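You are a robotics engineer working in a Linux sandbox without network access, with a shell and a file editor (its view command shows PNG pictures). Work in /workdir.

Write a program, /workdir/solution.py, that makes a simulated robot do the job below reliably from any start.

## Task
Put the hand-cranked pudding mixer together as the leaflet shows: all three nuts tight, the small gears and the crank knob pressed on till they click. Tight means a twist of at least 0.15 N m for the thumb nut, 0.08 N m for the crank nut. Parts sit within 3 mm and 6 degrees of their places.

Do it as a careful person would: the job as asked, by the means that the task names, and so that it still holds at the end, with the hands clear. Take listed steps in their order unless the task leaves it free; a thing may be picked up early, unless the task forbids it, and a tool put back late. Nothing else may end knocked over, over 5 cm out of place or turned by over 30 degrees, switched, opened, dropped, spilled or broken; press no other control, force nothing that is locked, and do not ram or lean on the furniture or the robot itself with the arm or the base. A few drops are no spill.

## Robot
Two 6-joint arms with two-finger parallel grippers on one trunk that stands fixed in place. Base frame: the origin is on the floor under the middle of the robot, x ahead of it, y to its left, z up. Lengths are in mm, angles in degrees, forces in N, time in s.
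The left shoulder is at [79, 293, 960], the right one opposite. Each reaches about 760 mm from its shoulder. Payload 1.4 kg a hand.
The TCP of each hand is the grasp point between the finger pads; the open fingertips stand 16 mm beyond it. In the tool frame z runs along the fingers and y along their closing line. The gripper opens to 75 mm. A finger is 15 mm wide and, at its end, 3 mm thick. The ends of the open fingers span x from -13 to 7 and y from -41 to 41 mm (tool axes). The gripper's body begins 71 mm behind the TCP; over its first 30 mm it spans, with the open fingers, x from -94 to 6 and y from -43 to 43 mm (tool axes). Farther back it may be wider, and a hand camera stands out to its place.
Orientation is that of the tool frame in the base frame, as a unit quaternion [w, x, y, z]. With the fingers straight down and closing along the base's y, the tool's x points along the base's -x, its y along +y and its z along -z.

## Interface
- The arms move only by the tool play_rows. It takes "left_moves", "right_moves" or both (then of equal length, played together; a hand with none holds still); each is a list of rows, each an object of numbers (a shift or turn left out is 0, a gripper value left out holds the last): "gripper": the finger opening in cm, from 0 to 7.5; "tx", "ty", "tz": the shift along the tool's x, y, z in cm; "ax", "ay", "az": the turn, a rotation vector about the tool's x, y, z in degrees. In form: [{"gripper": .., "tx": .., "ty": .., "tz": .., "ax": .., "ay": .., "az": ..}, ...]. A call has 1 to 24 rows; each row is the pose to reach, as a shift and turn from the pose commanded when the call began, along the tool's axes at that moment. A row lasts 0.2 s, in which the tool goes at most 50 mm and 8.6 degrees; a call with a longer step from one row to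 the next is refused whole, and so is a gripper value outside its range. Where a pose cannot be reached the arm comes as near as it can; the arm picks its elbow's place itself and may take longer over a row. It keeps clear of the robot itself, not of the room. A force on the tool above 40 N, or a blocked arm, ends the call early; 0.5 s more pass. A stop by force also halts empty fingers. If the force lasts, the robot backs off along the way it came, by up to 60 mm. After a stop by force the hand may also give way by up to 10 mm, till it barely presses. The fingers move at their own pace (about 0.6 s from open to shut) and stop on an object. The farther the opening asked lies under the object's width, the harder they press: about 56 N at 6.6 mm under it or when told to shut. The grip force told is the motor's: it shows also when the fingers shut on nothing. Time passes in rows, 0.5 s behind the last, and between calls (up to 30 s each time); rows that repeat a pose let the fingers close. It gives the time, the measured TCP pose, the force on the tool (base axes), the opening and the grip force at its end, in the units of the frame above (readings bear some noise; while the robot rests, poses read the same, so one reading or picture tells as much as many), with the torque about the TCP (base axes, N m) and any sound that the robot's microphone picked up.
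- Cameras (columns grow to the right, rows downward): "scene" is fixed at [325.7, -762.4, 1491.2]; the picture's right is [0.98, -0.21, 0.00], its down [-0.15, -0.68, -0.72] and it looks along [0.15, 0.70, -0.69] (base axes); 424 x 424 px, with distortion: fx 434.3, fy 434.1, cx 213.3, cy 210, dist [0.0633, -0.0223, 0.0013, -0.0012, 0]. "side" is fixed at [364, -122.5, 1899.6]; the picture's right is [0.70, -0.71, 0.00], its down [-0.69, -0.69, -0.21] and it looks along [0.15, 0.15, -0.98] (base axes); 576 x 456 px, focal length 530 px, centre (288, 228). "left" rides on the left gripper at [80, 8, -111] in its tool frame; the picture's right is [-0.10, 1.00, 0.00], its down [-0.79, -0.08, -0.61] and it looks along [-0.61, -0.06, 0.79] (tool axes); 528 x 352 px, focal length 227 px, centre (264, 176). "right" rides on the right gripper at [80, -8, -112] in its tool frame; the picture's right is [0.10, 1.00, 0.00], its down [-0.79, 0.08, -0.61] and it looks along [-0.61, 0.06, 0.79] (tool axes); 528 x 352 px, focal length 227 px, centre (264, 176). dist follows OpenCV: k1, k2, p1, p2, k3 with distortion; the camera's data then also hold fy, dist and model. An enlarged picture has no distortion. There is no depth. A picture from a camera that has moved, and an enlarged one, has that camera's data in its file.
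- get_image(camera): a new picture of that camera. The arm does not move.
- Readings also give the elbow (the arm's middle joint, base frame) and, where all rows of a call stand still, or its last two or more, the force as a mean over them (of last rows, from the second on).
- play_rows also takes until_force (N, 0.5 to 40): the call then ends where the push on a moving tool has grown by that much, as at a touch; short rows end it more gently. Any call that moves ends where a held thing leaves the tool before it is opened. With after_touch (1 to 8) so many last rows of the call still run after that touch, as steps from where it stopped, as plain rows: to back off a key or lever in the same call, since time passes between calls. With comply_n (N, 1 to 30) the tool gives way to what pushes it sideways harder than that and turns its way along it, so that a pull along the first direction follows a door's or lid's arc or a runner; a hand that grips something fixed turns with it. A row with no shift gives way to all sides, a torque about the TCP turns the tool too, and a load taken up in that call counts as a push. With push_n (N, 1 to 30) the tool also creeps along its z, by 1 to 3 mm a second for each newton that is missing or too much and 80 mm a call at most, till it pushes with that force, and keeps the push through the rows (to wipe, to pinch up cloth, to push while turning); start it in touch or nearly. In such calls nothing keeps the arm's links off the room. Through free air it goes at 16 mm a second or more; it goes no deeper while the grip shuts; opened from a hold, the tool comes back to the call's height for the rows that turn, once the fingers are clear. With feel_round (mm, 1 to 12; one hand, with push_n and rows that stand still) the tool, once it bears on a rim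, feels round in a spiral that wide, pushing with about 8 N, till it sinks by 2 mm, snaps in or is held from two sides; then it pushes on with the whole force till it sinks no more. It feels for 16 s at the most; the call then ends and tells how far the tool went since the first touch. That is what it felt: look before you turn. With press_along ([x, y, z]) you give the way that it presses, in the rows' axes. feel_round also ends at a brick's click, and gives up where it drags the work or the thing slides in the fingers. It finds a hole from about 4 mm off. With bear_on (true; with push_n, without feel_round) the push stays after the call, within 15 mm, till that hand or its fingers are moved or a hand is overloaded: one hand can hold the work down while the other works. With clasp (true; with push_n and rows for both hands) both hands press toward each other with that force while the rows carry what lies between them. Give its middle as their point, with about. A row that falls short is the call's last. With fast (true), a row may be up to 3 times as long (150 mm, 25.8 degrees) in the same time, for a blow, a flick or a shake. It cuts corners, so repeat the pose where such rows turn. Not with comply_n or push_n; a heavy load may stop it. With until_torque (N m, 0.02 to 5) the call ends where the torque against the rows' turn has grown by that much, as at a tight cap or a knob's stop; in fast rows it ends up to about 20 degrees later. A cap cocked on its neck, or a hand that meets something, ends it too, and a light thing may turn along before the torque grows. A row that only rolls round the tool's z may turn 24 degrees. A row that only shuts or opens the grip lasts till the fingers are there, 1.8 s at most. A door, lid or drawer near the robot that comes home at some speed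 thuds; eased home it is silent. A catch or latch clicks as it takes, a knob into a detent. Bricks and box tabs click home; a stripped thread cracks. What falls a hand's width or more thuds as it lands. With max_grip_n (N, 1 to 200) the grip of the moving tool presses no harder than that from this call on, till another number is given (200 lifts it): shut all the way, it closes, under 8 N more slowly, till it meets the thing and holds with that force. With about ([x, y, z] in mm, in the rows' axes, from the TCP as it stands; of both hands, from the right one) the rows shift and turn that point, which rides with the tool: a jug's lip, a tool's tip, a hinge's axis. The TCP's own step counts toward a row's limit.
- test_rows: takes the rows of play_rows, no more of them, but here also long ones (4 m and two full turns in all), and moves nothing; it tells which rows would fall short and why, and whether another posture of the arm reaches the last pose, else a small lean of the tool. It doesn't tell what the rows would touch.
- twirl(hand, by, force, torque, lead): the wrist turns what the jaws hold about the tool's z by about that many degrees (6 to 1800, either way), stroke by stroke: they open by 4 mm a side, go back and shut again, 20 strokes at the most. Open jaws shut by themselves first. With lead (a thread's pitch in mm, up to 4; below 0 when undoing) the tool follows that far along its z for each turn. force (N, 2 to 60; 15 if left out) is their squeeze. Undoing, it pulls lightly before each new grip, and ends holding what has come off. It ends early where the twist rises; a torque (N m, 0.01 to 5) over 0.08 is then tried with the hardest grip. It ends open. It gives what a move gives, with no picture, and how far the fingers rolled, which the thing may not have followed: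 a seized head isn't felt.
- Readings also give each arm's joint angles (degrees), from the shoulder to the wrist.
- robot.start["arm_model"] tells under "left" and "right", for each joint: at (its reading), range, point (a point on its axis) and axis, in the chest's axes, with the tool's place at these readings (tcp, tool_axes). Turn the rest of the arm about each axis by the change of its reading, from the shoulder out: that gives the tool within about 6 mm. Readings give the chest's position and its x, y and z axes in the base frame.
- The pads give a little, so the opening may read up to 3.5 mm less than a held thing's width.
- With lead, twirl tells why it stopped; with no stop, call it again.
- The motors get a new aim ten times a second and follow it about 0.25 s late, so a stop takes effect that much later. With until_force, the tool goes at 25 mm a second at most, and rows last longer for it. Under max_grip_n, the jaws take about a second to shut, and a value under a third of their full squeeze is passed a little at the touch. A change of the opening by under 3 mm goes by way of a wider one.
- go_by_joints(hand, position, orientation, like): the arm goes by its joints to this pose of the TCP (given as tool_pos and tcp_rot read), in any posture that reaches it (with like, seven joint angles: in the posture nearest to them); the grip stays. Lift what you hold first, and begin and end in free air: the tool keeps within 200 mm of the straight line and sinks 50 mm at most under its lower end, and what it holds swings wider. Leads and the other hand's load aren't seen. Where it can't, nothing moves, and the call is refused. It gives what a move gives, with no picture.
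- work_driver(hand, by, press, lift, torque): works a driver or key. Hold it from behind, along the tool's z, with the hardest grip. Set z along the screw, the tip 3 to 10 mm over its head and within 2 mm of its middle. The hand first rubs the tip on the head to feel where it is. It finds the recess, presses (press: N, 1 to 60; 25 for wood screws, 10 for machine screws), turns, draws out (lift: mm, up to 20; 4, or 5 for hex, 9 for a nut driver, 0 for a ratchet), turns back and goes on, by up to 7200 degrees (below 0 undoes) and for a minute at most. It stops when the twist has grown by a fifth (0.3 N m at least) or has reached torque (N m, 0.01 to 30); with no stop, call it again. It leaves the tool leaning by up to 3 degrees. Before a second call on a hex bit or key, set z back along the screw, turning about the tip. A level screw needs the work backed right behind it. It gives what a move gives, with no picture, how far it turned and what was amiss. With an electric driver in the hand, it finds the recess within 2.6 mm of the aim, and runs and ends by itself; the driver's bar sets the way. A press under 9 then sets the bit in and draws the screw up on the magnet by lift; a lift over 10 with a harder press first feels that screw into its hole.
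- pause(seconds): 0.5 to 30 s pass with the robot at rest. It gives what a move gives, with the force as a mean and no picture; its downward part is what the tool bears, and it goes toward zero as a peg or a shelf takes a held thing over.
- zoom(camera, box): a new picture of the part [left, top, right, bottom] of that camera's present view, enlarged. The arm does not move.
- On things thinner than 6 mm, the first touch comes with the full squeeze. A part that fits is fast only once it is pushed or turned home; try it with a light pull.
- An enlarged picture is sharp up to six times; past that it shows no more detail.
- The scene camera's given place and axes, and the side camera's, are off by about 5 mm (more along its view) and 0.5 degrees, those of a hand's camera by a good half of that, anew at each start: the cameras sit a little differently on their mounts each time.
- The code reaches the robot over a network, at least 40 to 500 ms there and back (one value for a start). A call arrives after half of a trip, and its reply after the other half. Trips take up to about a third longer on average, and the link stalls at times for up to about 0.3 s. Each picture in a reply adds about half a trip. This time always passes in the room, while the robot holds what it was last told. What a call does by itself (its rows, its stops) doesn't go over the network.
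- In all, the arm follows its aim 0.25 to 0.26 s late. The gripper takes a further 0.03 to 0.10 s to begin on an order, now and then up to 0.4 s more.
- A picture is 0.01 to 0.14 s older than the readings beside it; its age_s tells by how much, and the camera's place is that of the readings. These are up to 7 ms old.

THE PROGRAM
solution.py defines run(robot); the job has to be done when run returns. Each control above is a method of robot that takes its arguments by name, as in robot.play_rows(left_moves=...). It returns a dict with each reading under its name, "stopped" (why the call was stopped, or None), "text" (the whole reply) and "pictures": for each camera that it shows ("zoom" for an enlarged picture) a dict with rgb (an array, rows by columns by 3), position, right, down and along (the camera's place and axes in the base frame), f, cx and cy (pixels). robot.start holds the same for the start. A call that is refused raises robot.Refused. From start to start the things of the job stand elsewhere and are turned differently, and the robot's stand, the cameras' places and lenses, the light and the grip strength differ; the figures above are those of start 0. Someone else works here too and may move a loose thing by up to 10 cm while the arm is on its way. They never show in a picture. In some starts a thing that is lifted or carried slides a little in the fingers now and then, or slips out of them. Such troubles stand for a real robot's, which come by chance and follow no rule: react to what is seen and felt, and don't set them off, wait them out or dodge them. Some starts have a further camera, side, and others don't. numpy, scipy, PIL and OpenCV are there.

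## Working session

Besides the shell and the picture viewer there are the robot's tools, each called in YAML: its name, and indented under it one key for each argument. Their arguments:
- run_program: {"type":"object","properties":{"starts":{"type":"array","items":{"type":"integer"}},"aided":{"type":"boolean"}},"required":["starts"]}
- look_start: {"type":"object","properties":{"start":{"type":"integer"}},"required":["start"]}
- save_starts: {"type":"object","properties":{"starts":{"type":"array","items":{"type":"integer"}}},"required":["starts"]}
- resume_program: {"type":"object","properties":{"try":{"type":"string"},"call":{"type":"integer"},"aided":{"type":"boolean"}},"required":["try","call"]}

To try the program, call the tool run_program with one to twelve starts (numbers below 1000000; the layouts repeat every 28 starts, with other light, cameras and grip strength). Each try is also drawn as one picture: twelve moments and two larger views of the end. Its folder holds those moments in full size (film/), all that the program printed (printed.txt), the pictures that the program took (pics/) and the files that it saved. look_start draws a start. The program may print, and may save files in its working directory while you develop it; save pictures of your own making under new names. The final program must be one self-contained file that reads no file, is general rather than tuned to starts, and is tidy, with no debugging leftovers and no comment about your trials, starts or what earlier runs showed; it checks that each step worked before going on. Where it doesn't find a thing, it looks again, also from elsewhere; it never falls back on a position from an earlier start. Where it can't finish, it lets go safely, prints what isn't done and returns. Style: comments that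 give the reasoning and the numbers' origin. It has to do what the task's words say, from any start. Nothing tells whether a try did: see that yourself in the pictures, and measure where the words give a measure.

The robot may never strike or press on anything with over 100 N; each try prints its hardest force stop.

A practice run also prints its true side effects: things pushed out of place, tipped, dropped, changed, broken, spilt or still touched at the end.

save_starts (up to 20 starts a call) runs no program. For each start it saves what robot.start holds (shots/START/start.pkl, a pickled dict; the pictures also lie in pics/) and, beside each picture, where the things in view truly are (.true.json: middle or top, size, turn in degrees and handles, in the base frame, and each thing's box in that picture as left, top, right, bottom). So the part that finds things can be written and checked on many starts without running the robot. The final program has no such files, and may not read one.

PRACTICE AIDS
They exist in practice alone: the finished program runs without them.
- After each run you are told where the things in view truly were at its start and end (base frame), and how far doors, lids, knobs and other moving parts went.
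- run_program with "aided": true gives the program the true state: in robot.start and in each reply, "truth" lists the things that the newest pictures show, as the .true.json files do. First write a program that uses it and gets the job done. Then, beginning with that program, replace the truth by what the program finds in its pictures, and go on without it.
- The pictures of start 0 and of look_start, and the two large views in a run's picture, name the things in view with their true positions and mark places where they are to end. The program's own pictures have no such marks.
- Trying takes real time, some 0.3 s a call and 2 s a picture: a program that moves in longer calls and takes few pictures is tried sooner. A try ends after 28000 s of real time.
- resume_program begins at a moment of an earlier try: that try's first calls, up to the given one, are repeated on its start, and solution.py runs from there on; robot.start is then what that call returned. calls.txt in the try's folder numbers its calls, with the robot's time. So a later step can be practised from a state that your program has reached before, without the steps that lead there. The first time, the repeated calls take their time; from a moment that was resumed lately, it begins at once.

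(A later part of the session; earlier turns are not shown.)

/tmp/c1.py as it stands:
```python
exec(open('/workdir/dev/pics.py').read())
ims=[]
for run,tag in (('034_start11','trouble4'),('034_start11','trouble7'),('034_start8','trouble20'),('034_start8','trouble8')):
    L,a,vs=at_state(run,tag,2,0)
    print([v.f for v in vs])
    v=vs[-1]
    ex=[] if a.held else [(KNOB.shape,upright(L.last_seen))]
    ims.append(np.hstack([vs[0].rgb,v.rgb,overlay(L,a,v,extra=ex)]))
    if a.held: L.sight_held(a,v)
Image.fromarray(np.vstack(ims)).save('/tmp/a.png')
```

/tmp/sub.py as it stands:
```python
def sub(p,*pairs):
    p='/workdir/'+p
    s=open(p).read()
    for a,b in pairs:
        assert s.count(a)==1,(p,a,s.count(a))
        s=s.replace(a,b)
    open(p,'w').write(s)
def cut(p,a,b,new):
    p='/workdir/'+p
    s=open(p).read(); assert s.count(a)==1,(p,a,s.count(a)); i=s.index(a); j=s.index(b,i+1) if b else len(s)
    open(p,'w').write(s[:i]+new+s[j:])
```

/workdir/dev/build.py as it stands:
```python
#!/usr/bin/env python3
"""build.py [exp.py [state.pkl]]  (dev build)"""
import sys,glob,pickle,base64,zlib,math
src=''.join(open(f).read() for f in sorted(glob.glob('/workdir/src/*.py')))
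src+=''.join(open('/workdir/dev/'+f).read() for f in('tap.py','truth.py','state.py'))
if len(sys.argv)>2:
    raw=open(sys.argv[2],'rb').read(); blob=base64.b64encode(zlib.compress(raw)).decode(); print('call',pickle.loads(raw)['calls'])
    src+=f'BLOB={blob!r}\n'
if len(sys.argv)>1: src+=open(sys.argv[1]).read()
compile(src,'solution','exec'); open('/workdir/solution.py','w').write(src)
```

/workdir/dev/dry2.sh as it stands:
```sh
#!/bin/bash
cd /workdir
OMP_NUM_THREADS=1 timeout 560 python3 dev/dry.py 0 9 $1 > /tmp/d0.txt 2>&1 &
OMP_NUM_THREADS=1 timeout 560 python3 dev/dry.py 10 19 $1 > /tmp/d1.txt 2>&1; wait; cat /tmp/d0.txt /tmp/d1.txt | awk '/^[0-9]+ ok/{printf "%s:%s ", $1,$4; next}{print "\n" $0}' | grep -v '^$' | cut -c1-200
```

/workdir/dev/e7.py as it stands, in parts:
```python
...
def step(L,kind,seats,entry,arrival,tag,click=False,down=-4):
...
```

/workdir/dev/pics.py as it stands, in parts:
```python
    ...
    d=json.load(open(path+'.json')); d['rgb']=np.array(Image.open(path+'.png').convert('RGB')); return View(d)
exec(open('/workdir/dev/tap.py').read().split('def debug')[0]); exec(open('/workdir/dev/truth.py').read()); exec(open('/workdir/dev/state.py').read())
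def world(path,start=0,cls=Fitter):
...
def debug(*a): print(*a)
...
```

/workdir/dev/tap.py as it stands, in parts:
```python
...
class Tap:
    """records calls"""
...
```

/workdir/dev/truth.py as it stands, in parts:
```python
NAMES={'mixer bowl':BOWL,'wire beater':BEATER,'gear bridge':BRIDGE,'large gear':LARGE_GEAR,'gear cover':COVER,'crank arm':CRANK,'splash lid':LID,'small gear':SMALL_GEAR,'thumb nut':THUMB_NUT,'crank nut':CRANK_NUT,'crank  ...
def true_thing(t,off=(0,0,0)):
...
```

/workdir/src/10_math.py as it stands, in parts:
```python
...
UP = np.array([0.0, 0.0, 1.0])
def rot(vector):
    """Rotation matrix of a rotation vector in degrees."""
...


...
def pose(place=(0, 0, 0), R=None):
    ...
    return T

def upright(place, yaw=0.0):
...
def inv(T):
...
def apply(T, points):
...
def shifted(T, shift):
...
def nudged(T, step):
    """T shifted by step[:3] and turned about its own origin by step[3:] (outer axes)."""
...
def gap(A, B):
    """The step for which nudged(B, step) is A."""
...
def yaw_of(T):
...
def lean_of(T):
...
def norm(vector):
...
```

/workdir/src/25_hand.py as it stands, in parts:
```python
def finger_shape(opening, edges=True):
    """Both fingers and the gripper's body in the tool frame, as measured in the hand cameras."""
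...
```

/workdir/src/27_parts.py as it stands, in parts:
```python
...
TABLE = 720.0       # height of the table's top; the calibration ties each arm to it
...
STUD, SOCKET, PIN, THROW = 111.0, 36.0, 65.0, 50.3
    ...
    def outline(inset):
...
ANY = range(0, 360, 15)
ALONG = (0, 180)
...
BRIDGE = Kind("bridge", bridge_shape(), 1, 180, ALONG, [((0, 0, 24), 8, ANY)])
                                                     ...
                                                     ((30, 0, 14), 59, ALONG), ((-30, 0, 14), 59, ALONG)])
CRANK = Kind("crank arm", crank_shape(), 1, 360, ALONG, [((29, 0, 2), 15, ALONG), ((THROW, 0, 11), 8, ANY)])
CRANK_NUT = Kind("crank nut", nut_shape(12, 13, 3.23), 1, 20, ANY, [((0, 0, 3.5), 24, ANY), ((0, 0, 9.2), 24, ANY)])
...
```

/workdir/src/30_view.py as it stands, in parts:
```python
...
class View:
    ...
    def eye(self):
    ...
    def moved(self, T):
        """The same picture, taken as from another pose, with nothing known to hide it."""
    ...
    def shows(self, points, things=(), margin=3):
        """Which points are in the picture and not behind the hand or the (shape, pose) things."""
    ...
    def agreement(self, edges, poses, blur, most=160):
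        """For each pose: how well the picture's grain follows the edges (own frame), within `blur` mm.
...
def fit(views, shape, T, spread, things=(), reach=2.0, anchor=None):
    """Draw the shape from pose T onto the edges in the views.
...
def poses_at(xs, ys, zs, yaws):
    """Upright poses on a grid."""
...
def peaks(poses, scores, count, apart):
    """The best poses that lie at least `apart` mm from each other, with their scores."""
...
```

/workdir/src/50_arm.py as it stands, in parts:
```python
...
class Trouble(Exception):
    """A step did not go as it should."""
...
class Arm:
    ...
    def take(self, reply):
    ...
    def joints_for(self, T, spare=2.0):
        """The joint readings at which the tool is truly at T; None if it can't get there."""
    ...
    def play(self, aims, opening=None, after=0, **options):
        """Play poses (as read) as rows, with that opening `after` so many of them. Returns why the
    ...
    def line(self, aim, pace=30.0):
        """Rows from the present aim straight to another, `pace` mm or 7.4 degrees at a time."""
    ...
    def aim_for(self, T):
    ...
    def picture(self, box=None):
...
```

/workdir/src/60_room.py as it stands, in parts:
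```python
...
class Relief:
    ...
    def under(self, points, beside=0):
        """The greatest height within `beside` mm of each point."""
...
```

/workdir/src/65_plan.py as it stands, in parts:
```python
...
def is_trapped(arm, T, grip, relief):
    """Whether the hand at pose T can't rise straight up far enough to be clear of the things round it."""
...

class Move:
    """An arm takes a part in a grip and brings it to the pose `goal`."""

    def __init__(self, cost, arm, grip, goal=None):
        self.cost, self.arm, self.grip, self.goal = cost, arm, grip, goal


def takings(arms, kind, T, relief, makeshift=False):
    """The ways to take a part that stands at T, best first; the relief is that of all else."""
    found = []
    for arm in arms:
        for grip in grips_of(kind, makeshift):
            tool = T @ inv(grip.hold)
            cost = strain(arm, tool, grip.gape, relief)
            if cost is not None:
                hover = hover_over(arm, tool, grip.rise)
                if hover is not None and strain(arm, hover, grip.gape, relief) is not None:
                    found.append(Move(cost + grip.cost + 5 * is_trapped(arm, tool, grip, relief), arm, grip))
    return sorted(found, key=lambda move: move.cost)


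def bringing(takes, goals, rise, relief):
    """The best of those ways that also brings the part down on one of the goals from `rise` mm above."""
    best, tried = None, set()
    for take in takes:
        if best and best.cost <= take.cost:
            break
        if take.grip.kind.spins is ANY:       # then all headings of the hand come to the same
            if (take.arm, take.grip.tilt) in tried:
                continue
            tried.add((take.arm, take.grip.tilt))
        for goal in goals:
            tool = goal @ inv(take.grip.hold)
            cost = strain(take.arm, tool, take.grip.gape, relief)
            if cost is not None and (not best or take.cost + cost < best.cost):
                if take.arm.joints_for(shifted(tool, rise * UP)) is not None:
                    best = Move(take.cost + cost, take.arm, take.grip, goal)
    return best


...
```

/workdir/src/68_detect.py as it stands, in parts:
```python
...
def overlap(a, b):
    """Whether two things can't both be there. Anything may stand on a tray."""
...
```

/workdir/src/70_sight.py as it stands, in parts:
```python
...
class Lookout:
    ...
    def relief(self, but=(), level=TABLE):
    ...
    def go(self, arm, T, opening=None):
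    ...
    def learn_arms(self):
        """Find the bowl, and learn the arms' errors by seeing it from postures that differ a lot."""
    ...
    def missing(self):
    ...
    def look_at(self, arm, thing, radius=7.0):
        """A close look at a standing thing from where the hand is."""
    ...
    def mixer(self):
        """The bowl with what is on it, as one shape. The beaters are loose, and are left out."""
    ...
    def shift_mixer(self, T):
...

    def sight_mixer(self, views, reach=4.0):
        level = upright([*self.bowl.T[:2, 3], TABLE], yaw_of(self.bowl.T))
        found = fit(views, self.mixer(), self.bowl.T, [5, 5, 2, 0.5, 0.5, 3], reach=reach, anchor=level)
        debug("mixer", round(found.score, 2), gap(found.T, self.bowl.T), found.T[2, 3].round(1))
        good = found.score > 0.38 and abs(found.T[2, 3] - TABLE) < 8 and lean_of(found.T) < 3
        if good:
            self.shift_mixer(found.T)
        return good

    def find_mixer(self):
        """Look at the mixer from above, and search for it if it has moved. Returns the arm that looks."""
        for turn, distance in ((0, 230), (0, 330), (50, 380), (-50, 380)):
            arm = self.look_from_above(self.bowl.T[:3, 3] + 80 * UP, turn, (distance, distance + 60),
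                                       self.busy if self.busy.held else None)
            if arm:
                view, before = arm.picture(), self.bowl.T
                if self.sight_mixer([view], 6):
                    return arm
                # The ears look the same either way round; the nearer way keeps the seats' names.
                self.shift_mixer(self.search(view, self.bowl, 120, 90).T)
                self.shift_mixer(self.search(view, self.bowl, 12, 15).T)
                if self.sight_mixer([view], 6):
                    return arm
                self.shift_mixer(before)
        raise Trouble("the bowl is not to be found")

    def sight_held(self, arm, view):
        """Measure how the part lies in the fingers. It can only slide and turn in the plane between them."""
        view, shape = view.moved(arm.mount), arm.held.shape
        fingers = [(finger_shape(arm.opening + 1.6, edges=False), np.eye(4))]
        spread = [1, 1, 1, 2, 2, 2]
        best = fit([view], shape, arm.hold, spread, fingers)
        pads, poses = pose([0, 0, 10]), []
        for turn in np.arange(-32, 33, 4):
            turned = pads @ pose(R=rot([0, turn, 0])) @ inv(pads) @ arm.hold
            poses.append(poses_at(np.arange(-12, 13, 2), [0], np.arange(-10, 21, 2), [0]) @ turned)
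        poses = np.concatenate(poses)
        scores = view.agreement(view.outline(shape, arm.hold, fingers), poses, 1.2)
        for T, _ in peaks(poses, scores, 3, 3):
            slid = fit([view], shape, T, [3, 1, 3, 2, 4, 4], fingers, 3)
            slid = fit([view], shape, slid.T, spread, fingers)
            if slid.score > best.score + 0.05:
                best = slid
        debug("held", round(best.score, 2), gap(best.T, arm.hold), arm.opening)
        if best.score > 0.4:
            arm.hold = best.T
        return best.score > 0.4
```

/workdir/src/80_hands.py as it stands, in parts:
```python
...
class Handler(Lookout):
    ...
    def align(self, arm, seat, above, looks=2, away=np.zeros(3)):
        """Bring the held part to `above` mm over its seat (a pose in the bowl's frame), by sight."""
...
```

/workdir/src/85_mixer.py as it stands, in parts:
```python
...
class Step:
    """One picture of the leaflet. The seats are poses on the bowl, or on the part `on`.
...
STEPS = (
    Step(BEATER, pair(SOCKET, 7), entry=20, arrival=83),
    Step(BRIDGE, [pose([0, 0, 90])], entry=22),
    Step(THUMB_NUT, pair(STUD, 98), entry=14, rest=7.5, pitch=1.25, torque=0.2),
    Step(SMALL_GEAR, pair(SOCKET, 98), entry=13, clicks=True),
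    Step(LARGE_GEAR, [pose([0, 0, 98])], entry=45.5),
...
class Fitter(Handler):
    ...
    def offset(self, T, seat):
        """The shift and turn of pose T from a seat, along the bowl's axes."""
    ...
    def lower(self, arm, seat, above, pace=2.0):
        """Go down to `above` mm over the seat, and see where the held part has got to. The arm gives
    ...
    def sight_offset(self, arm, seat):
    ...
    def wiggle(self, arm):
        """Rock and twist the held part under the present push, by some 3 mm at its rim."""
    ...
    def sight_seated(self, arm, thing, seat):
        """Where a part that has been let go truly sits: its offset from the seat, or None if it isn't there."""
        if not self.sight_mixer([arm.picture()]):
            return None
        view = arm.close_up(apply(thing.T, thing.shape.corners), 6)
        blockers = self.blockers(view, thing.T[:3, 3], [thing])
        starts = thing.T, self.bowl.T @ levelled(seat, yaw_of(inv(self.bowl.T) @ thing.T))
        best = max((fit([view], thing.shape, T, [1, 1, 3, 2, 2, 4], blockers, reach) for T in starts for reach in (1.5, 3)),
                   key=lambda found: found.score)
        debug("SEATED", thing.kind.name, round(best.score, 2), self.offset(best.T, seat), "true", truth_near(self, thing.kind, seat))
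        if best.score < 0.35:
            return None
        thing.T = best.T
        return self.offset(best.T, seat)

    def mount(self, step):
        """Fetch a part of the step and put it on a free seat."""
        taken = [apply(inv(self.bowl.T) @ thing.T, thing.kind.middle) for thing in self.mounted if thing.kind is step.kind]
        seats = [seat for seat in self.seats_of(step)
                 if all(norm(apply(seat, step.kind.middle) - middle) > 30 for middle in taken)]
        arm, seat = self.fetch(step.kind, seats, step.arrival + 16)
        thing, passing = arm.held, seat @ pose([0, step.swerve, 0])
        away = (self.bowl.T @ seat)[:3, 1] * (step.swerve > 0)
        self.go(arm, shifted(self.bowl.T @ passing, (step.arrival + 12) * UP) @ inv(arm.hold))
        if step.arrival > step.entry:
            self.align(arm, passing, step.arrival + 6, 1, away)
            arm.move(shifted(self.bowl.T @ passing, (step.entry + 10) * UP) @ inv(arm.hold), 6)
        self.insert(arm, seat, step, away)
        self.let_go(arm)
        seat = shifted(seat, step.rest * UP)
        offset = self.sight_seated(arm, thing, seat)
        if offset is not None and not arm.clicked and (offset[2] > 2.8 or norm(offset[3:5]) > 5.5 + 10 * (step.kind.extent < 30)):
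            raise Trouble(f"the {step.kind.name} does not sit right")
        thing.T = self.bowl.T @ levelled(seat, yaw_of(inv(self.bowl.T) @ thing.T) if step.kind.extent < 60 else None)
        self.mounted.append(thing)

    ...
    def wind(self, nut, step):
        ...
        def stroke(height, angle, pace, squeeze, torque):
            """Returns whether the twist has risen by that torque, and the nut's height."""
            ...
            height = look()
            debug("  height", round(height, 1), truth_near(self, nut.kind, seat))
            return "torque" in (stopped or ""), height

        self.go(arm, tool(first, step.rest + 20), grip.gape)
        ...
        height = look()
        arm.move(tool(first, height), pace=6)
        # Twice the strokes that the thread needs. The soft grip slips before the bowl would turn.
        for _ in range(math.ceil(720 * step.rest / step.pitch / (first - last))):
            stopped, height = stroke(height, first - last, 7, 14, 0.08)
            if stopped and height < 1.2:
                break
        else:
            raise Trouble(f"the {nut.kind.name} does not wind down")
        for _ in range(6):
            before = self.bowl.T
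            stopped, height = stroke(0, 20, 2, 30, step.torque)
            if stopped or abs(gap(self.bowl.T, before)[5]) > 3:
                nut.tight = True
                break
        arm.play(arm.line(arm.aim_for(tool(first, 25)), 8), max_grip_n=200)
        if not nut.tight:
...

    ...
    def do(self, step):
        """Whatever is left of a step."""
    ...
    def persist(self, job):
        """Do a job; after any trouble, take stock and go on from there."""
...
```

View /tmp/a.png

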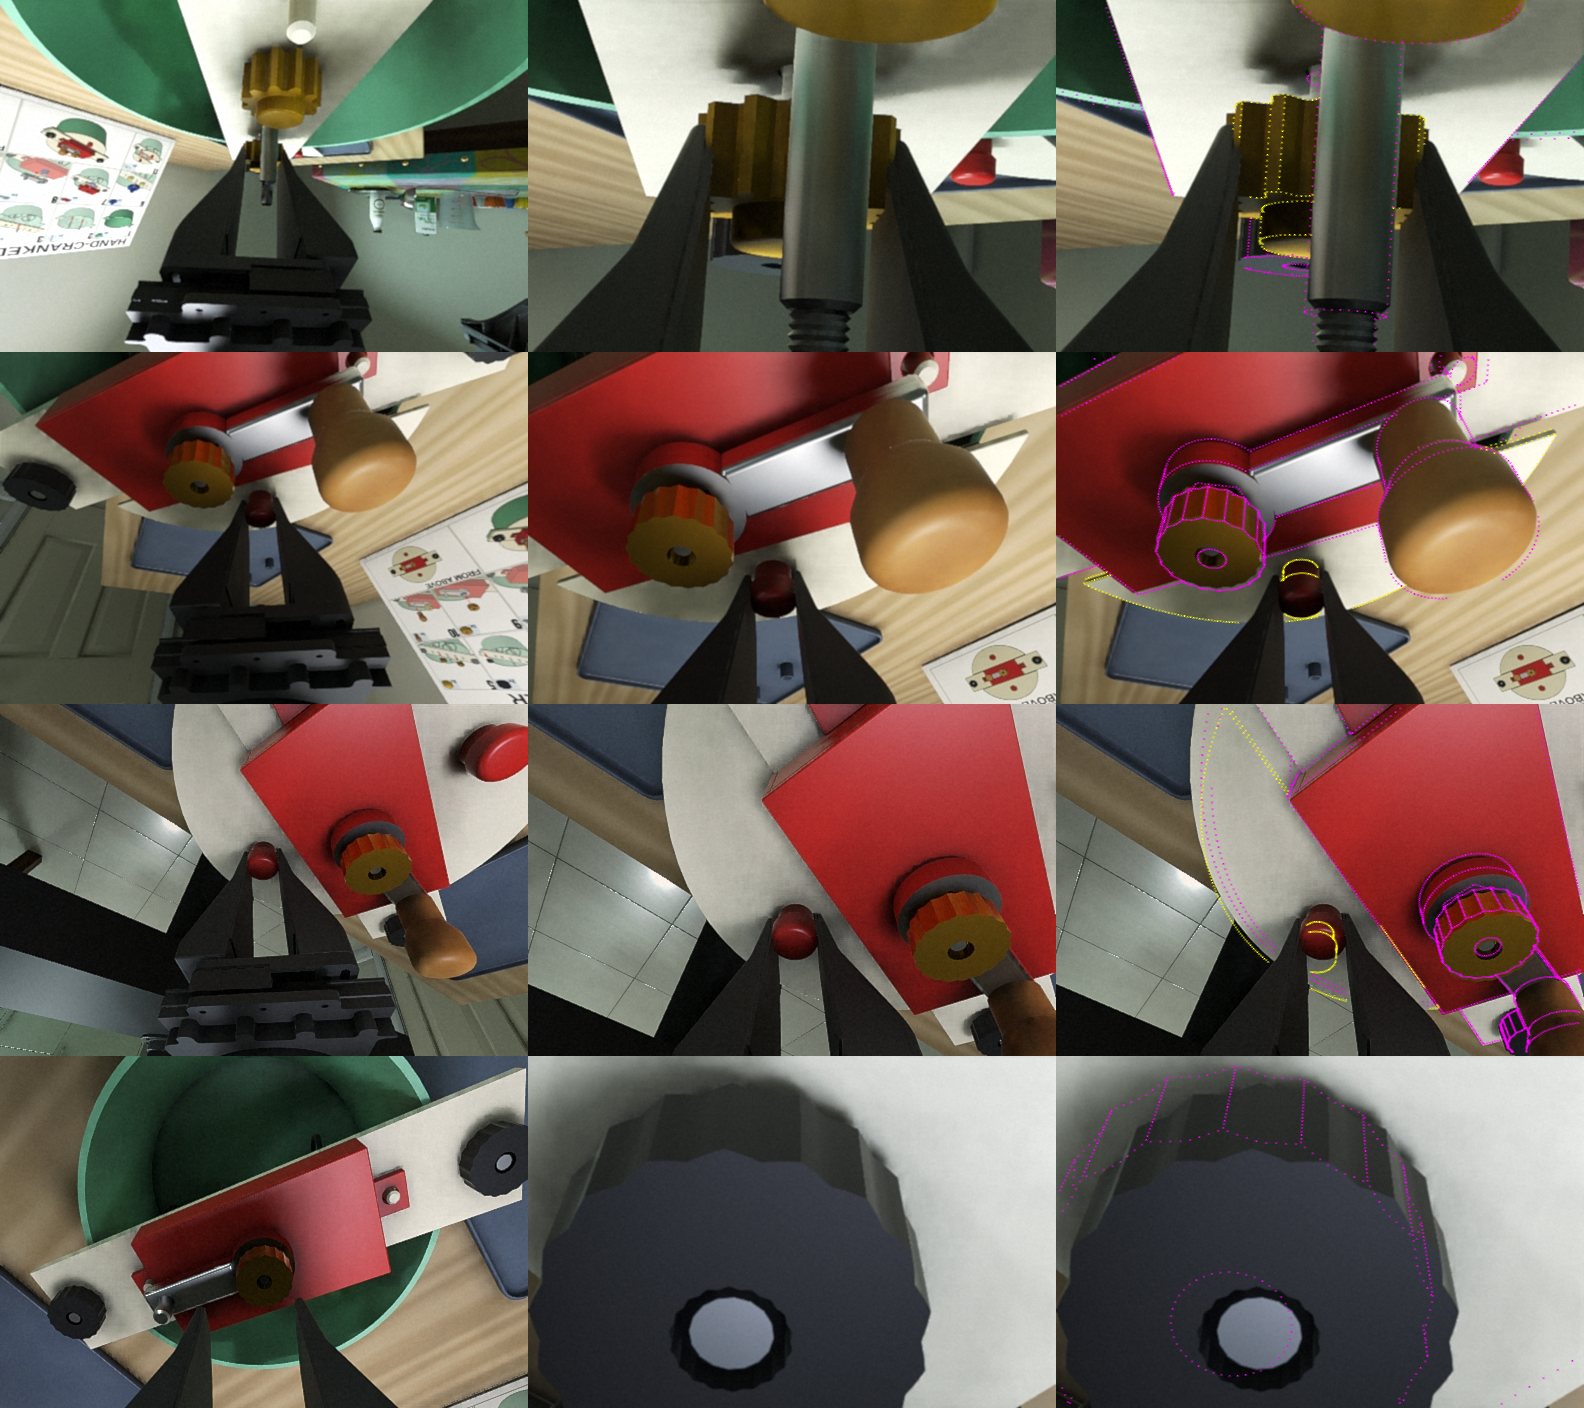

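```bash
cd /workdir && for s in 2 5 8 11; do echo "== $s"; grep -E "^WIND|  stroke|  height" runs/034_start$s/debug.txt | tr -d '[]' | awk '/^WIND/{printf "\n%s: ",$0; k=0; next} /stroke/{a=$2; st=($3=="True"?"!":""); m=$7; next} {if(k++<17)printf "%s%s(%s|%s) ",a,st,m,$2}' | cut -c1-330; done; grep -E "  stroke" runs/034_start5/debug.txt | sed -n 9,13p
```

```text
== 2

WIND left 0 220: 219(0.07|6.9) 219(0.01|6.0) 220(-0.01|5.0) 219(0.06|4.2) 219(0.05|3.4) 219(-0.01|2.4) 219(0.03|1.8) 220(0.03|1.4) 219(0.02|0.8) 218!(-0.05|0.3) 18(0.2|-0.4) 1!(-0.09|0.2) 
WIND right 0 220: 219(0.04|8.1) 219(0.06|7.7) 219(0.06|7.4) 219(0.07|6.7) 219(0.04|5.9) 219(0.04|5.0) 219(0.02|4.2) 219(0.02|3.3) 219(0.07|2.3) 203!(-0.08|1.4) 19!(-0.11|1.2) 3!(-0.02|0.6) 
WIND left 10 220: 
== 5

WIND left 0 220: 219(0.05|6.7) 219(0.07|6.4) 219(0.05|5.8) 219(0.04|5.3) 219(0.07|4.6) 219(0.06|4.0) 219(0.05|3.7) 219(0.04|3.2) 219(0.05|2.7) 219(0.15|1.6) 9!(-0.05|1.4) 12!(-0.06|1.3) 13!(0.01|1.1) 8!(0.03|0.2) 
WIND left 0 220: 219(0.08|6.9) 219(0.06|6.3) 219(0.02|5.5) 219(0.07|4.7) 219(0.02|4.2) 219(0.03|3.5) 219(0.04|2.8) 219(0.04|2.0) 219(0.0|1.4) 219(0.0|0.5) 30!(-0.03|0.3) 13!(-0.05|0.3) 
== 8

WIND left 0 220: 219(0.04|7.2) 219(0.07|6.8) 219(0.03|6.3) 219(0.05|5.7) 219(0.05|5.2) 219(0.06|4.6) 219(0.03|3.9) 219(0.04|3.5) 219(0.07|2.8) 215!(-0.04|1.5) 7!(-0.04|1.3) 7!(-0.09|1.1) 12!(-0.05|0.0) 
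WIND left 0 220: 219(0.04|6.9) 219(0.02|6.0) 219(0.08|5.6) 220(0.03|4.6) 219(0.04|4.4) 219(0.07|3.3) 220(0.05|2.5) 219(0.06|2.1) 219(0.08|0.9) 219(0.16|0.4) 13!(-0.07|0.3) 10!(-0.06|-0.3) 
WIND left 0 220: 219(0.04|6.4) 219(0.08|5.8) 219(0.01|5.2) 219(0.05|4.7) 219(0.03|4.1) 219(0.06|3.7) 219(0.08|3.0) 219(0.07|1.9) 219(0.07|1.6) 219(0.0|1.0) 38!(-0.13|1.0) 1!(-0.14|0.8) 
== 11

WIND right 0 220: 220(0.08|9.1) 219(0.06|8.5) 219(0.07|7.9) 219(0.07|7.0) 219(0.03|5.7) 219(0.04|5.3) 219(0.06|3.9) 219(0.06|3.4) 219(0.0|2.5) 219(0.05|1.6) 13!(-0.04|1.6) 3!(-0.09|2.1) 12!(-0.03|2.0) 3!(-0.08|1.9) 5!(-0.11|2.0) 13!(-0.01|1.6) 5!(-0.08|2.0) 
WIND right 0 220: 12!(-0.04|1.5) 3!(-0.04|1.6) 4!(-0.06|2.0) 12!(-0.05|1.6) 14!(-0.05|2.1) 3!(-0.13|2.6) 5!(-0.09|2.3) 12!(-0.05|2.0) 3!(-0.08|2.5) 3!(-0.06|2.3) 3!(-0.09|2.4) 3!(-0.08|2.5) 4!(-0.1|2.4) 2!(-0.08|2.5) 3!(-0.08|2.2) 3!(-0.04|2.4) 2!(-0.13|3.7) 
WIND right 0 220: 3!(-0.04|2.0) 1!(-0.04|2.4) 2!(-0.06|2.6) 2!(-0.05|3.0) 2!(-0.06|2.5) 2!(-0.07|2.5) 2!(-0.06|1.9) 1!(-0.09|2.2) 2!(-0.09|3.2) 2!(-0.11|2.3) 3!(-0.05|3.2) 3!(-0.07|2.3) 2!(-0.03|2.7) 2!(-0.04|2.4) 2!(-0.07|2.4) 2!(-0.07|2.5) 1!(-0.06|2.5) 
WIND right 0 220: 1!(-0.02|1.2) 6!(-0.03|0.9) 
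WIND left 0 220: 219(0.1|5.7) 219(0.07|4.9) 219(0.05|4.1) 219(0.05|3.4) 219(0.03|2.4) 219(0.03|1.5) 219(0.03|0.8) 219(0.07|-0.5) 219(0.04|-0.6) 219(0.02|-0.9) 12!(-0.06|-0.9) 8!(-0.01|-1.0) 
WIND left 10 220: 219(0.07|6.2) 219(0.01|5.5) 219(0.08|4.8) 219(0.06|4.3) 219(0.03|3.6) 219(0.03|3.1) 219(0.06|2.5) 219(0.04|1.8) 219(0.05|1.4) 192!(-0.08|0.9) 1!(-0.09|0.5) 
  stroke 219 False 27.3 [-0.06, 0.0, 0.05] 
  stroke 219 False 26.7 [0.01, 0.09, 0.15] 
  stroke 9 True 26.7 [0.04, -0.07, -0.05] nd): the torque grew by the amount 
  stroke 12 True 26.7 [0.05, 0.02, -0.06] nd): the torque grew by the amount 
  stroke 13 True 26.7 [0.09, 0.09, 0.01] nd): the torque grew by the amount 
```

```bash
cd /workdir && cat > /tmp/e.py <<'EOF'
exec(open('/tmp/sub.py').read())
sub('src/65_plan.py',('''class Move:''','''def hidden_share(arm, T, grip, relief):
    """The share of the part that other things hide from the camera of a hand at pose T."""
    rim = grip.kind.rim + grip.kind.handles[grip.handle][0][2] * UP
    points = apply(T @ grip.hold, np.r_[rim, (rim + grip.kind.middle * [1, 1, 0]) / 2 + rim[:, 2:] * UP / 2])
    sights = points + (apply(T, arm.mount[:3, 3]) - points) * np.linspace(0.1, 0.9, 33)[:, None, None]
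    return float((sights[..., 2] < relief.under(sights)).any(0).mean())


class Move:'''),
('''                    found.append(Move(cost + grip.cost + 5 * is_trapped(arm, tool, grip, relief), arm, grip))
''','''                    cost += 5 * is_trapped(arm, tool, grip, relief) + 6 * hidden_share(arm, tool, grip, relief)
                    found.append(Move(cost + grip.cost, arm, grip))
'''),
('''            if cost is not None and (not best or take.cost + cost < best.cost):
                if take.arm.joints_for(shifted(tool, rise * UP)) is not None:
                    best = Move(take.cost + cost, take.arm, take.grip, goal)
''','''            if cost is not None and take.arm.joints_for(shifted(tool, rise * UP)) is not None:
                cost += take.cost + 8 * hidden_share(take.arm, tool, take.grip, relief)
                if not best or cost < best.cost:
                    best = Move(cost, take.arm, take.grip, goal)
'''))
sub('src/65_plan.py',('''    rim = grip.kind.rim + grip.kind.handles[grip.handle][0][2] * UP
    points = apply(T @ grip.hold, np.r_[rim, (rim + grip.kind.middle * [1, 1, 0]) / 2 + rim[:, 2:] * UP / 2])
''','''    rim, handle = grip.kind.rim, np.array(grip.kind.handles[grip.handle][0])
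    points = apply(T @ grip.hold, np.r_[rim, (rim + handle * [1, 1, 0]) / 2] + (handle[2] + 3) * UP)
'''))
sub('src/27_parts.py',('[((29, 0, 2), 15, ALONG), ((THROW, 0, 11), 8, ANY)])','''[((0, 0, 2.5), 29, (-30, -15, 0, 15, 30, 150, 165, 180, 195, 210)),
                                                         ((29, 0, 2), 15, ALONG), ((THROW, 0, 11), 8, ANY)])'''))
cut('src/70_sight.py','    def sight_mixer(','    def find_mixer(','''    def sight_mixer(self, views, reach=4.0):
        T, members = self.bowl.T, [self.bowl] + self.mounted
        blockers = self.blockers(views[0], T[:3, 3], members)
        # The bare bowl shows its turn by the ears alone; while they are hidden, the last value stands.
        ears = apply(T, [[x, y, 89] for x in (-124, 124) for y in (-17, 17)])
        shows_turn = views[0].shows(ears, blockers).any() or any(thing.kind is BRIDGE for thing in members)
        found = fit(views, self.mixer(), T, [5, 5, 2, 0.5, 0.5, 3 if shows_turn else 0.01], blockers, reach,
                    anchor=upright([*T[:2, 3], TABLE], yaw_of(T)))
        debug("mixer", round(found.score, 2), gap(found.T, self.bowl.T), found.T[2, 3].round(1), shows_turn)
        good = found.score > 0.38 and abs(found.T[2, 3] - TABLE) < 8 and lean_of(found.T) < 3
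        if good:
            self.shift_mixer(found.T)
        return good

''')
cut('src/70_sight.py','    def sight_held(',None,'''    def sight_held(self, arm, view):
        """Measure how the part lies in the fingers. It can only slide and turn in the plane between them."""
        tool, shape = view.T @ inv(arm.mount), arm.held.shape
        blockers = [(other, inv(tool) @ T) for other, T in self.blockers(view, tool[:3, 3]) if T[2, 3] > TABLE + 50]
        blockers.append((finger_shape(arm.opening + 1.6, edges=False), np.eye(4)))
        view, spread = view.moved(arm.mount), [1, 1, 1, 2, 2, 2]
        best = fit([view], shape, arm.hold, spread, blockers)
        pads, poses = pose([0, 0, 10]), []
        for turn in np.arange(-32, 33, 4):
            turned = pads @ pose(R=rot([0, turn, 0])) @ inv(pads) @ arm.hold
            poses.append(poses_at(np.arange(-12, 13, 2), [0], np.arange(-10, 21, 2), [0]) @ turned)
        poses = np.concatenate(poses)
        scores = view.agreement(view.outline(shape, arm.hold, blockers), poses, 1.2)
        for T, _ in peaks(poses, scores, 3, 3):
            slid = fit([view], shape, T, [3, 1, 3, 2, 4, 4], blockers, 3)
            slid = fit([view], shape, slid.T, spread, blockers)
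            # A fit can gain by hiding the edges that speak against it, so it must also show as many.
            if slid.score > max(best.score + 0.08, 0.45) and slid.score * slid.seen > best.score * best.seen:
                best = slid
        debug("held", round(best.score, 2), gap(best.T, arm.hold), arm.opening)
        if best.score > 0.4:
            arm.hold = best.T
        return best.score > 0.25


''')
sub('src/70_sight.py',('''if T[2, 3] > TABLE + 50]''',''']'''),("self.blockers(view, tool[:3, 3]) ]","self.blockers(view, tool[:3, 3])]"))
cut('src/85_mixer.py','        # Twice the strokes that','        arm.play(arm.line(arm.aim_for(tool(first, 25))','''        # Twice the strokes that the thread needs. The soft grip slips before the bowl would turn.
        stops = 0
        for _ in range(math.ceil(720 * step.rest / step.pitch / (first - last)) + 6):
            before = self.bowl.T
            stopped, height = stroke(height, *((20, 2, 30, step.torque) if stops else (first - last, 7, 14, 0.08)))
            stopped |= bool(stops) and abs(gap(self.bowl.T, before)[5]) > 3
            # It is down if it stops less than 3.5 mm up, which is twice what sight may err by.
            stops = stops + 1 if stopped and height < 3.5 else 0
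            if stops == 3:
                nut.tight = True
                break
''')
sub('src/85_mixer.py',('''    Step(BRIDGE, [pose([0, 0, 90])], entry=22),''','''    Step(BRIDGE, [pose([0, 0, 90])], entry=22, arrival=24, swerve=45),'''),
('''            if not self.sight_mixer([arm.picture()]):
                raise Trouble("the bowl is not where it was")
            if not self.look_at(arm, nut, 2):''','''            if not self.sight_mixer([arm.picture()]):
                raise Trouble("the bowl is not where it was")
            if not self.look_at(arm, nut, 2):'''))
EOF
python3 /tmp/e.py; OMP_NUM_THREADS=1 timeout 300 python3 /tmp/c1.py;  dev/dry2.sh 0
```

```text
[227.3, 1126.7]
held 0.58 [-0.27 -0.08  0.42  0.64  0.15  0.47] 21.7
[227.3, 342.8]
held 0.64 [-0.2  -0.15 -0.28 -0.08  0.34 -0.19] 18.2
[227.3, 330.6]
held 0.72 [16.66  3.16 -6.02  0.99 -6.49 -2.44] 18.2
[392.1, 1061.9]
0:5 
     TROUBLE the left arm can't reach [490. 115. 887.] in mount/go/way_to/reading_for
     TROUBLE the left arm can't reach [490. 114. 887.] in mount/go/way_to/reading_for
1:1 2:2 3:3 
     TROUBLE the left arm can't reach [456.  54. 887.] in mount/go/way_to/reading_for
     TROUBLE the left arm can't reach [456.  54. 887.] in mount/go/way_to/reading_for
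4:0 
     TROUBLE no hand can take the crank nut in mount/fetch/set_aside/ways_to_take
5:2 
6 FAIL the left arm can't reach [451.  27. 887.] in mount/go/way_to/reading_for asides 2 rows 745 9 s
     TROUBLE the left arm can't reach [450.  26. 887.] in mount/go/way_to/reading_for
     FETCH bridge [413. 309. 724.] left 0 0.3
     TROUBLE the left arm can't reach [450.  26. 887.] in mount/go/way_to/reading_for
     FETCH bridge [413. 309. 724.] left 0 0.3
     TROUBLE the left arm can't reach [451.  27. 887.] in mount/go/way_to/reading_for
7:5 
     TROUBLE the left arm can't reach [456.  57. 887.] in mount/go/way_to/reading_for
8 FAIL the left arm can't reach [459.  58. 887.] in mount/go/way_to/reading_for asides 2 rows 778 9 s
     TROUBLE the left arm can't reach [459.  59. 887.] in mount/go/way_to/reading_for
     TROUBLE the left arm can't reach [459.  59. 887.] in mount/go/way_to/reading_for
     FETCH bridge [339. 329. 724.] left 0 0.4
     TROUBLE the left arm can't reach [459.  58. 887.] in mount/go/way_to/reading_for
9:3 10:2 
     TROUBLE the left arm can't reach [427.  12. 887.] in mount/go/way_to/reading_for
11:3 
     TROUBLE the left arm can't reach [465.  72. 887.] in mount/go/way_to/reading_for
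12:5 
13 FAIL the left arm can't reach [415. -42. 887.] in mount/go/way_to/reading_for asides 2 rows 817 9 s
     TROUBLE the left arm can't reach [416. -41. 887.] in mount/go/way_to/reading_for
     TROUBLE the left arm can't reach [416. -41. 887.] in mount/go/way_to/reading_for
     FETCH bridge [409. 324. 724.] left 0 0.5
     TROUBLE the left arm can't reach [415. -42. 887.] in mount/go/way_to/reading_for
14:6 
     TROUBLE the left arm can't reach [460.  60. 887.] in mount/go/way_to/reading_for
15:2 
     TROUBLE the left arm can't reach [449.  47. 887.] in mount/go/way_to/reading_for
16 FAIL the left arm can't reach [448. -42. 888.] in mount/go/way_to/reading_for asides 3 rows 899 15 s
     TROUBLE the left arm can't reach [450. -42. 887.] in mount/go/way_to/reading_for
     TROUBLE the left arm can't reach [449. -42. 887.] in mount/go/way_to/reading_for
     FETCH bridge [408. 351. 724.] left 10 1.1
     TROUBLE the left arm can't reach [448. -42. 888.] in mount/go/way_to/reading_for
17:2 18:4 19:2 
```

```bash
cd /workdir && cat > /tmp/e.py <<'EOF'
exec(open('/tmp/sub.py').read())
sub('src/85_mixer.py',(''', entry=22, arrival=24, swerve=45),''',''', entry=22),'''),
('''        self.go(arm, shifted(self.bowl.T @ passing, (step.arrival + 12) * UP) @ inv(arm.hold))
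        if step.arrival > step.entry:
''','''        if step.kind is BRIDGE:     # once over its place it hides the ears, so these are first seen from aside
            passing = min((seat @ pose([0, y, 0]) for y in (-45, 45)),
                          key=lambda T: norm((self.bowl.T @ T)[:3, 3] - arm.linkage.base))
        self.go(arm, shifted(self.bowl.T @ passing, (step.arrival + 12) * UP) @ inv(arm.hold))
        if step.kind is BRIDGE:
            self.align(arm, passing, step.entry + 8, 1)
        if step.arrival > step.entry:
'''))
open('/workdir/dev/state.py','a').write('''def from_truth(L):
    """skip the survey"""
    L.robot.get_image(camera='scene')
    tr=[t for t in L.robot.every.values() if t['name'] in NAMES]; b=[t for t in tr if t['name']=='mixer bowl'][0]
    off=L.bowl.T[:3,3]+56*UP-b['centre']
    for t in tr[::-1]:
        th=true_thing(t,off)
        if sum(x.kind is th.kind for x in L.things)<th.kind.count and not any(overlap(th,x) for x in L.things): L.things.append(th)
    for k in L.missing():
        if k.handles: debug('NOT IN TRUTH',k.name); k.count=sum(x.kind is k for x in L.things)
''')
EOF
python3 /tmp/e.py
cat > dev/x1.py <<'EOF'
def trials(L,arm,seat,step,away):
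    def rise():
        clear = step.entry + 7 - L.offset(arm.T @ arm.hold, seat)[2]
        arm.play(arm.line(shifted(arm.aim, (clear + arm.read[2, 3] - arm.aim[2, 3]) * UP), 4))
    def tool(T): return L.bowl.T@T@inv(arm.hold)
    rng=np.random.default_rng(1)
    for k in range(18):
        mode=k%3; err=np.r_[rng.normal(0,.5,2),0]; s=shifted(seat,err); res=[]
        if mode==0:
            L.align(arm,s,step.entry+5,1); o=L.lower(arm,s,step.entry-7); res.append(round(o[2],1))
            if o[2]>6.5: L.wiggle(arm); o=L.sight_offset(arm,s); res.append(round(o[2],1))
        else:
            tip=(0,6,10)[mode]; t=s@pose([-2.5,0,0],rot([0,-tip,0])); x=(L.bowl.T@s)[:3,0]
            L.align(arm,t,step.entry+5,1); o=L.lower(arm,t,step.entry-5); res.append(round(o[2],1))
            arm.play(arm.line(shifted(arm.aim,7*x),1.5)); o=L.sight_offset(arm,s); res.append(o[:3].round(1).tolist())
            part=arm.T@arm.hold; turn=gap(nudged(part,np.r_[0,0,0,tip*(L.bowl.T@s)[:3,1]])@inv(arm.hold),arm.T)
            arm.play([nudged(arm.aim,turn*f) for f in np.linspace(.15,1,7)]+[nudged(arm.aim,turn+np.r_[-3*x,0,0,0]*f) for f in(.5,1,1)])
            o=L.sight_offset(arm,s); res.append(o[:3].round(1).tolist())
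            if o[2]>6.5: L.wiggle(arm); o=L.sight_offset(arm,s); res.append(round(o[2],1))
        debug('TRIAL',mode,o[2]<6.5,res,err[:2].round(1),L.bowl.T[:2,3].round(1))
        rise()
    raise SystemError
def run(robot):
    robot=Tap(robot); L=Fitter(robot); L.learn_arms(); from_truth(L)
    try:
        for step in (STEPS[1],STEPS[4],STEPS[5]): L.persist(lambda:L.do(step))
        L.insert=lambda *a: trials(L,*a)
        L.persist(lambda:L.do(STEPS[6]))
    except (Trouble,SystemError) as e: debug('END',e)
EOF
python3 dev/build.py dev/x1.py && python3 dev/lint.py | grep -v unused; OMP_NUM_THREADS=1 python3 dev/dry.py 6 8 | cut -c1-150
```

```text
never used __getattr__
never used on_plane
never used pics
never used restore
6 ok asides 2 rows 2126 16 s
7 ok asides 5 rows 2232 20 s
8 ok asides 2 rows 2077 18 s
```

```bash
cd /workdir; ls; ls src dev; wc -l src/*.py solution.py; cat dev/x1.py
```

```text
dev
pics
runs
shots
solution.py
src
start0
dev:
armfit.py
ba.py
base0.py
build.py
collect.py
det.py
dry.py
dry2.sh
e1.py
e2.py
e3.py
e4.py
e5.py
e6.py
e7.py
finger0.py
fitpart.py
kin0.py
layouts.pkl
layouts.py
lib.py
lint.py
log.sh
mont.py
offline.py
orb.py
pics.py
probe1.py
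shapes0.py
shapes1.py
state.py
tap.py
truth.py
x1.py

src:
10_math.py
20_shape.py
25_hand.py
27_parts.py
30_view.py
40_kin.py
50_arm.py
60_room.py
65_plan.py
68_detect.py
70_sight.py
80_hands.py
85_mixer.py
90_run.py
    85 src/10_math.py
   166 src/20_shape.py
    51 src/25_hand.py
   232 src/27_parts.py
   248 src/30_view.py
    79 src/40_kin.py
   252 src/50_arm.py
   130 src/60_room.py
   169 src/65_plan.py
    90 src/68_detect.py
   308 src/70_sight.py
   310 src/80_hands.py
   311 src/85_mixer.py
    21 src/90_run.py
  2575 solution.py
  5027 total
def trials(L,arm,seat,step,away):
    def rise():
        clear = step.entry + 7 - L.offset(arm.T @ arm.hold, seat)[2]
        arm.play(arm.line(shifted(arm.aim, (clear + arm.read[2, 3] - arm.aim[2, 3]) * UP), 4))
    def tool(T): return L.bowl.T@T@inv(arm.hold)
    rng=np.random.default_rng(1)
    for k in range(18):
        mode=k%3; err=np.r_[rng.normal(0,.5,2),0]; s=shifted(seat,err); res=[]
        if mode==0:
            L.align(arm,s,step.entry+5,1); o=L.lower(arm,s,step.entry-7); res.append(round(o[2],1))
            if o[2]>6.5: L.wiggle(arm); o=L.sight_offset(arm,s); res.append(round(o[2],1))
        else:
            tip=(0,6,10)[mode]; t=s@pose([-2.5,0,0],rot([0,-tip,0])); x=(L.bowl.T@s)[:3,0]
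            L.align(arm,t,step.entry+5,1); o=L.lower(arm,t,step.entry-5); res.append(round(o[2],1))
            arm.play(arm.line(shifted(arm.aim,7*x),1.5)); o=L.sight_offset(arm,s); res.append(o[:3].round(1).tolist())
            part=arm.T@arm.hold; turn=gap(nudged(part,np.r_[0,0,0,tip*(L.bowl.T@s)[:3,1]])@inv(arm.hold),arm.T)
            arm.play([nudged(arm.aim,turn*f) for f in np.linspace(.15,1,7)]+[nudged(arm.aim,turn+np.r_[-3*x,0,0,0]*f) for f in(.5,1,1)])
            o=L.sight_offset(arm,s); res.append(o[:3].round(1).tolist())
            if o[2]>6.5: L.wiggle(arm); o=L.sight_offset(arm,s); res.append(round(o[2],1))
        debug('TRIAL',mode,o[2]<6.5,res,err[:2].round(1),L.bowl.T[:2,3].round(1))
        rise()
    raise SystemError
def run(robot):
    robot=Tap(robot); L=Fitter(robot); L.learn_arms(); from_truth(L)
    try:
        for step in (STEPS[1],STEPS[4],STEPS[5]): L.persist(lambda:L.do(step))
        L.insert=lambda *a: trials(L,*a)
        L.persist(lambda:L.do(STEPS[6]))
    except (Trouble,SystemError) as e: debug('END',e)
```

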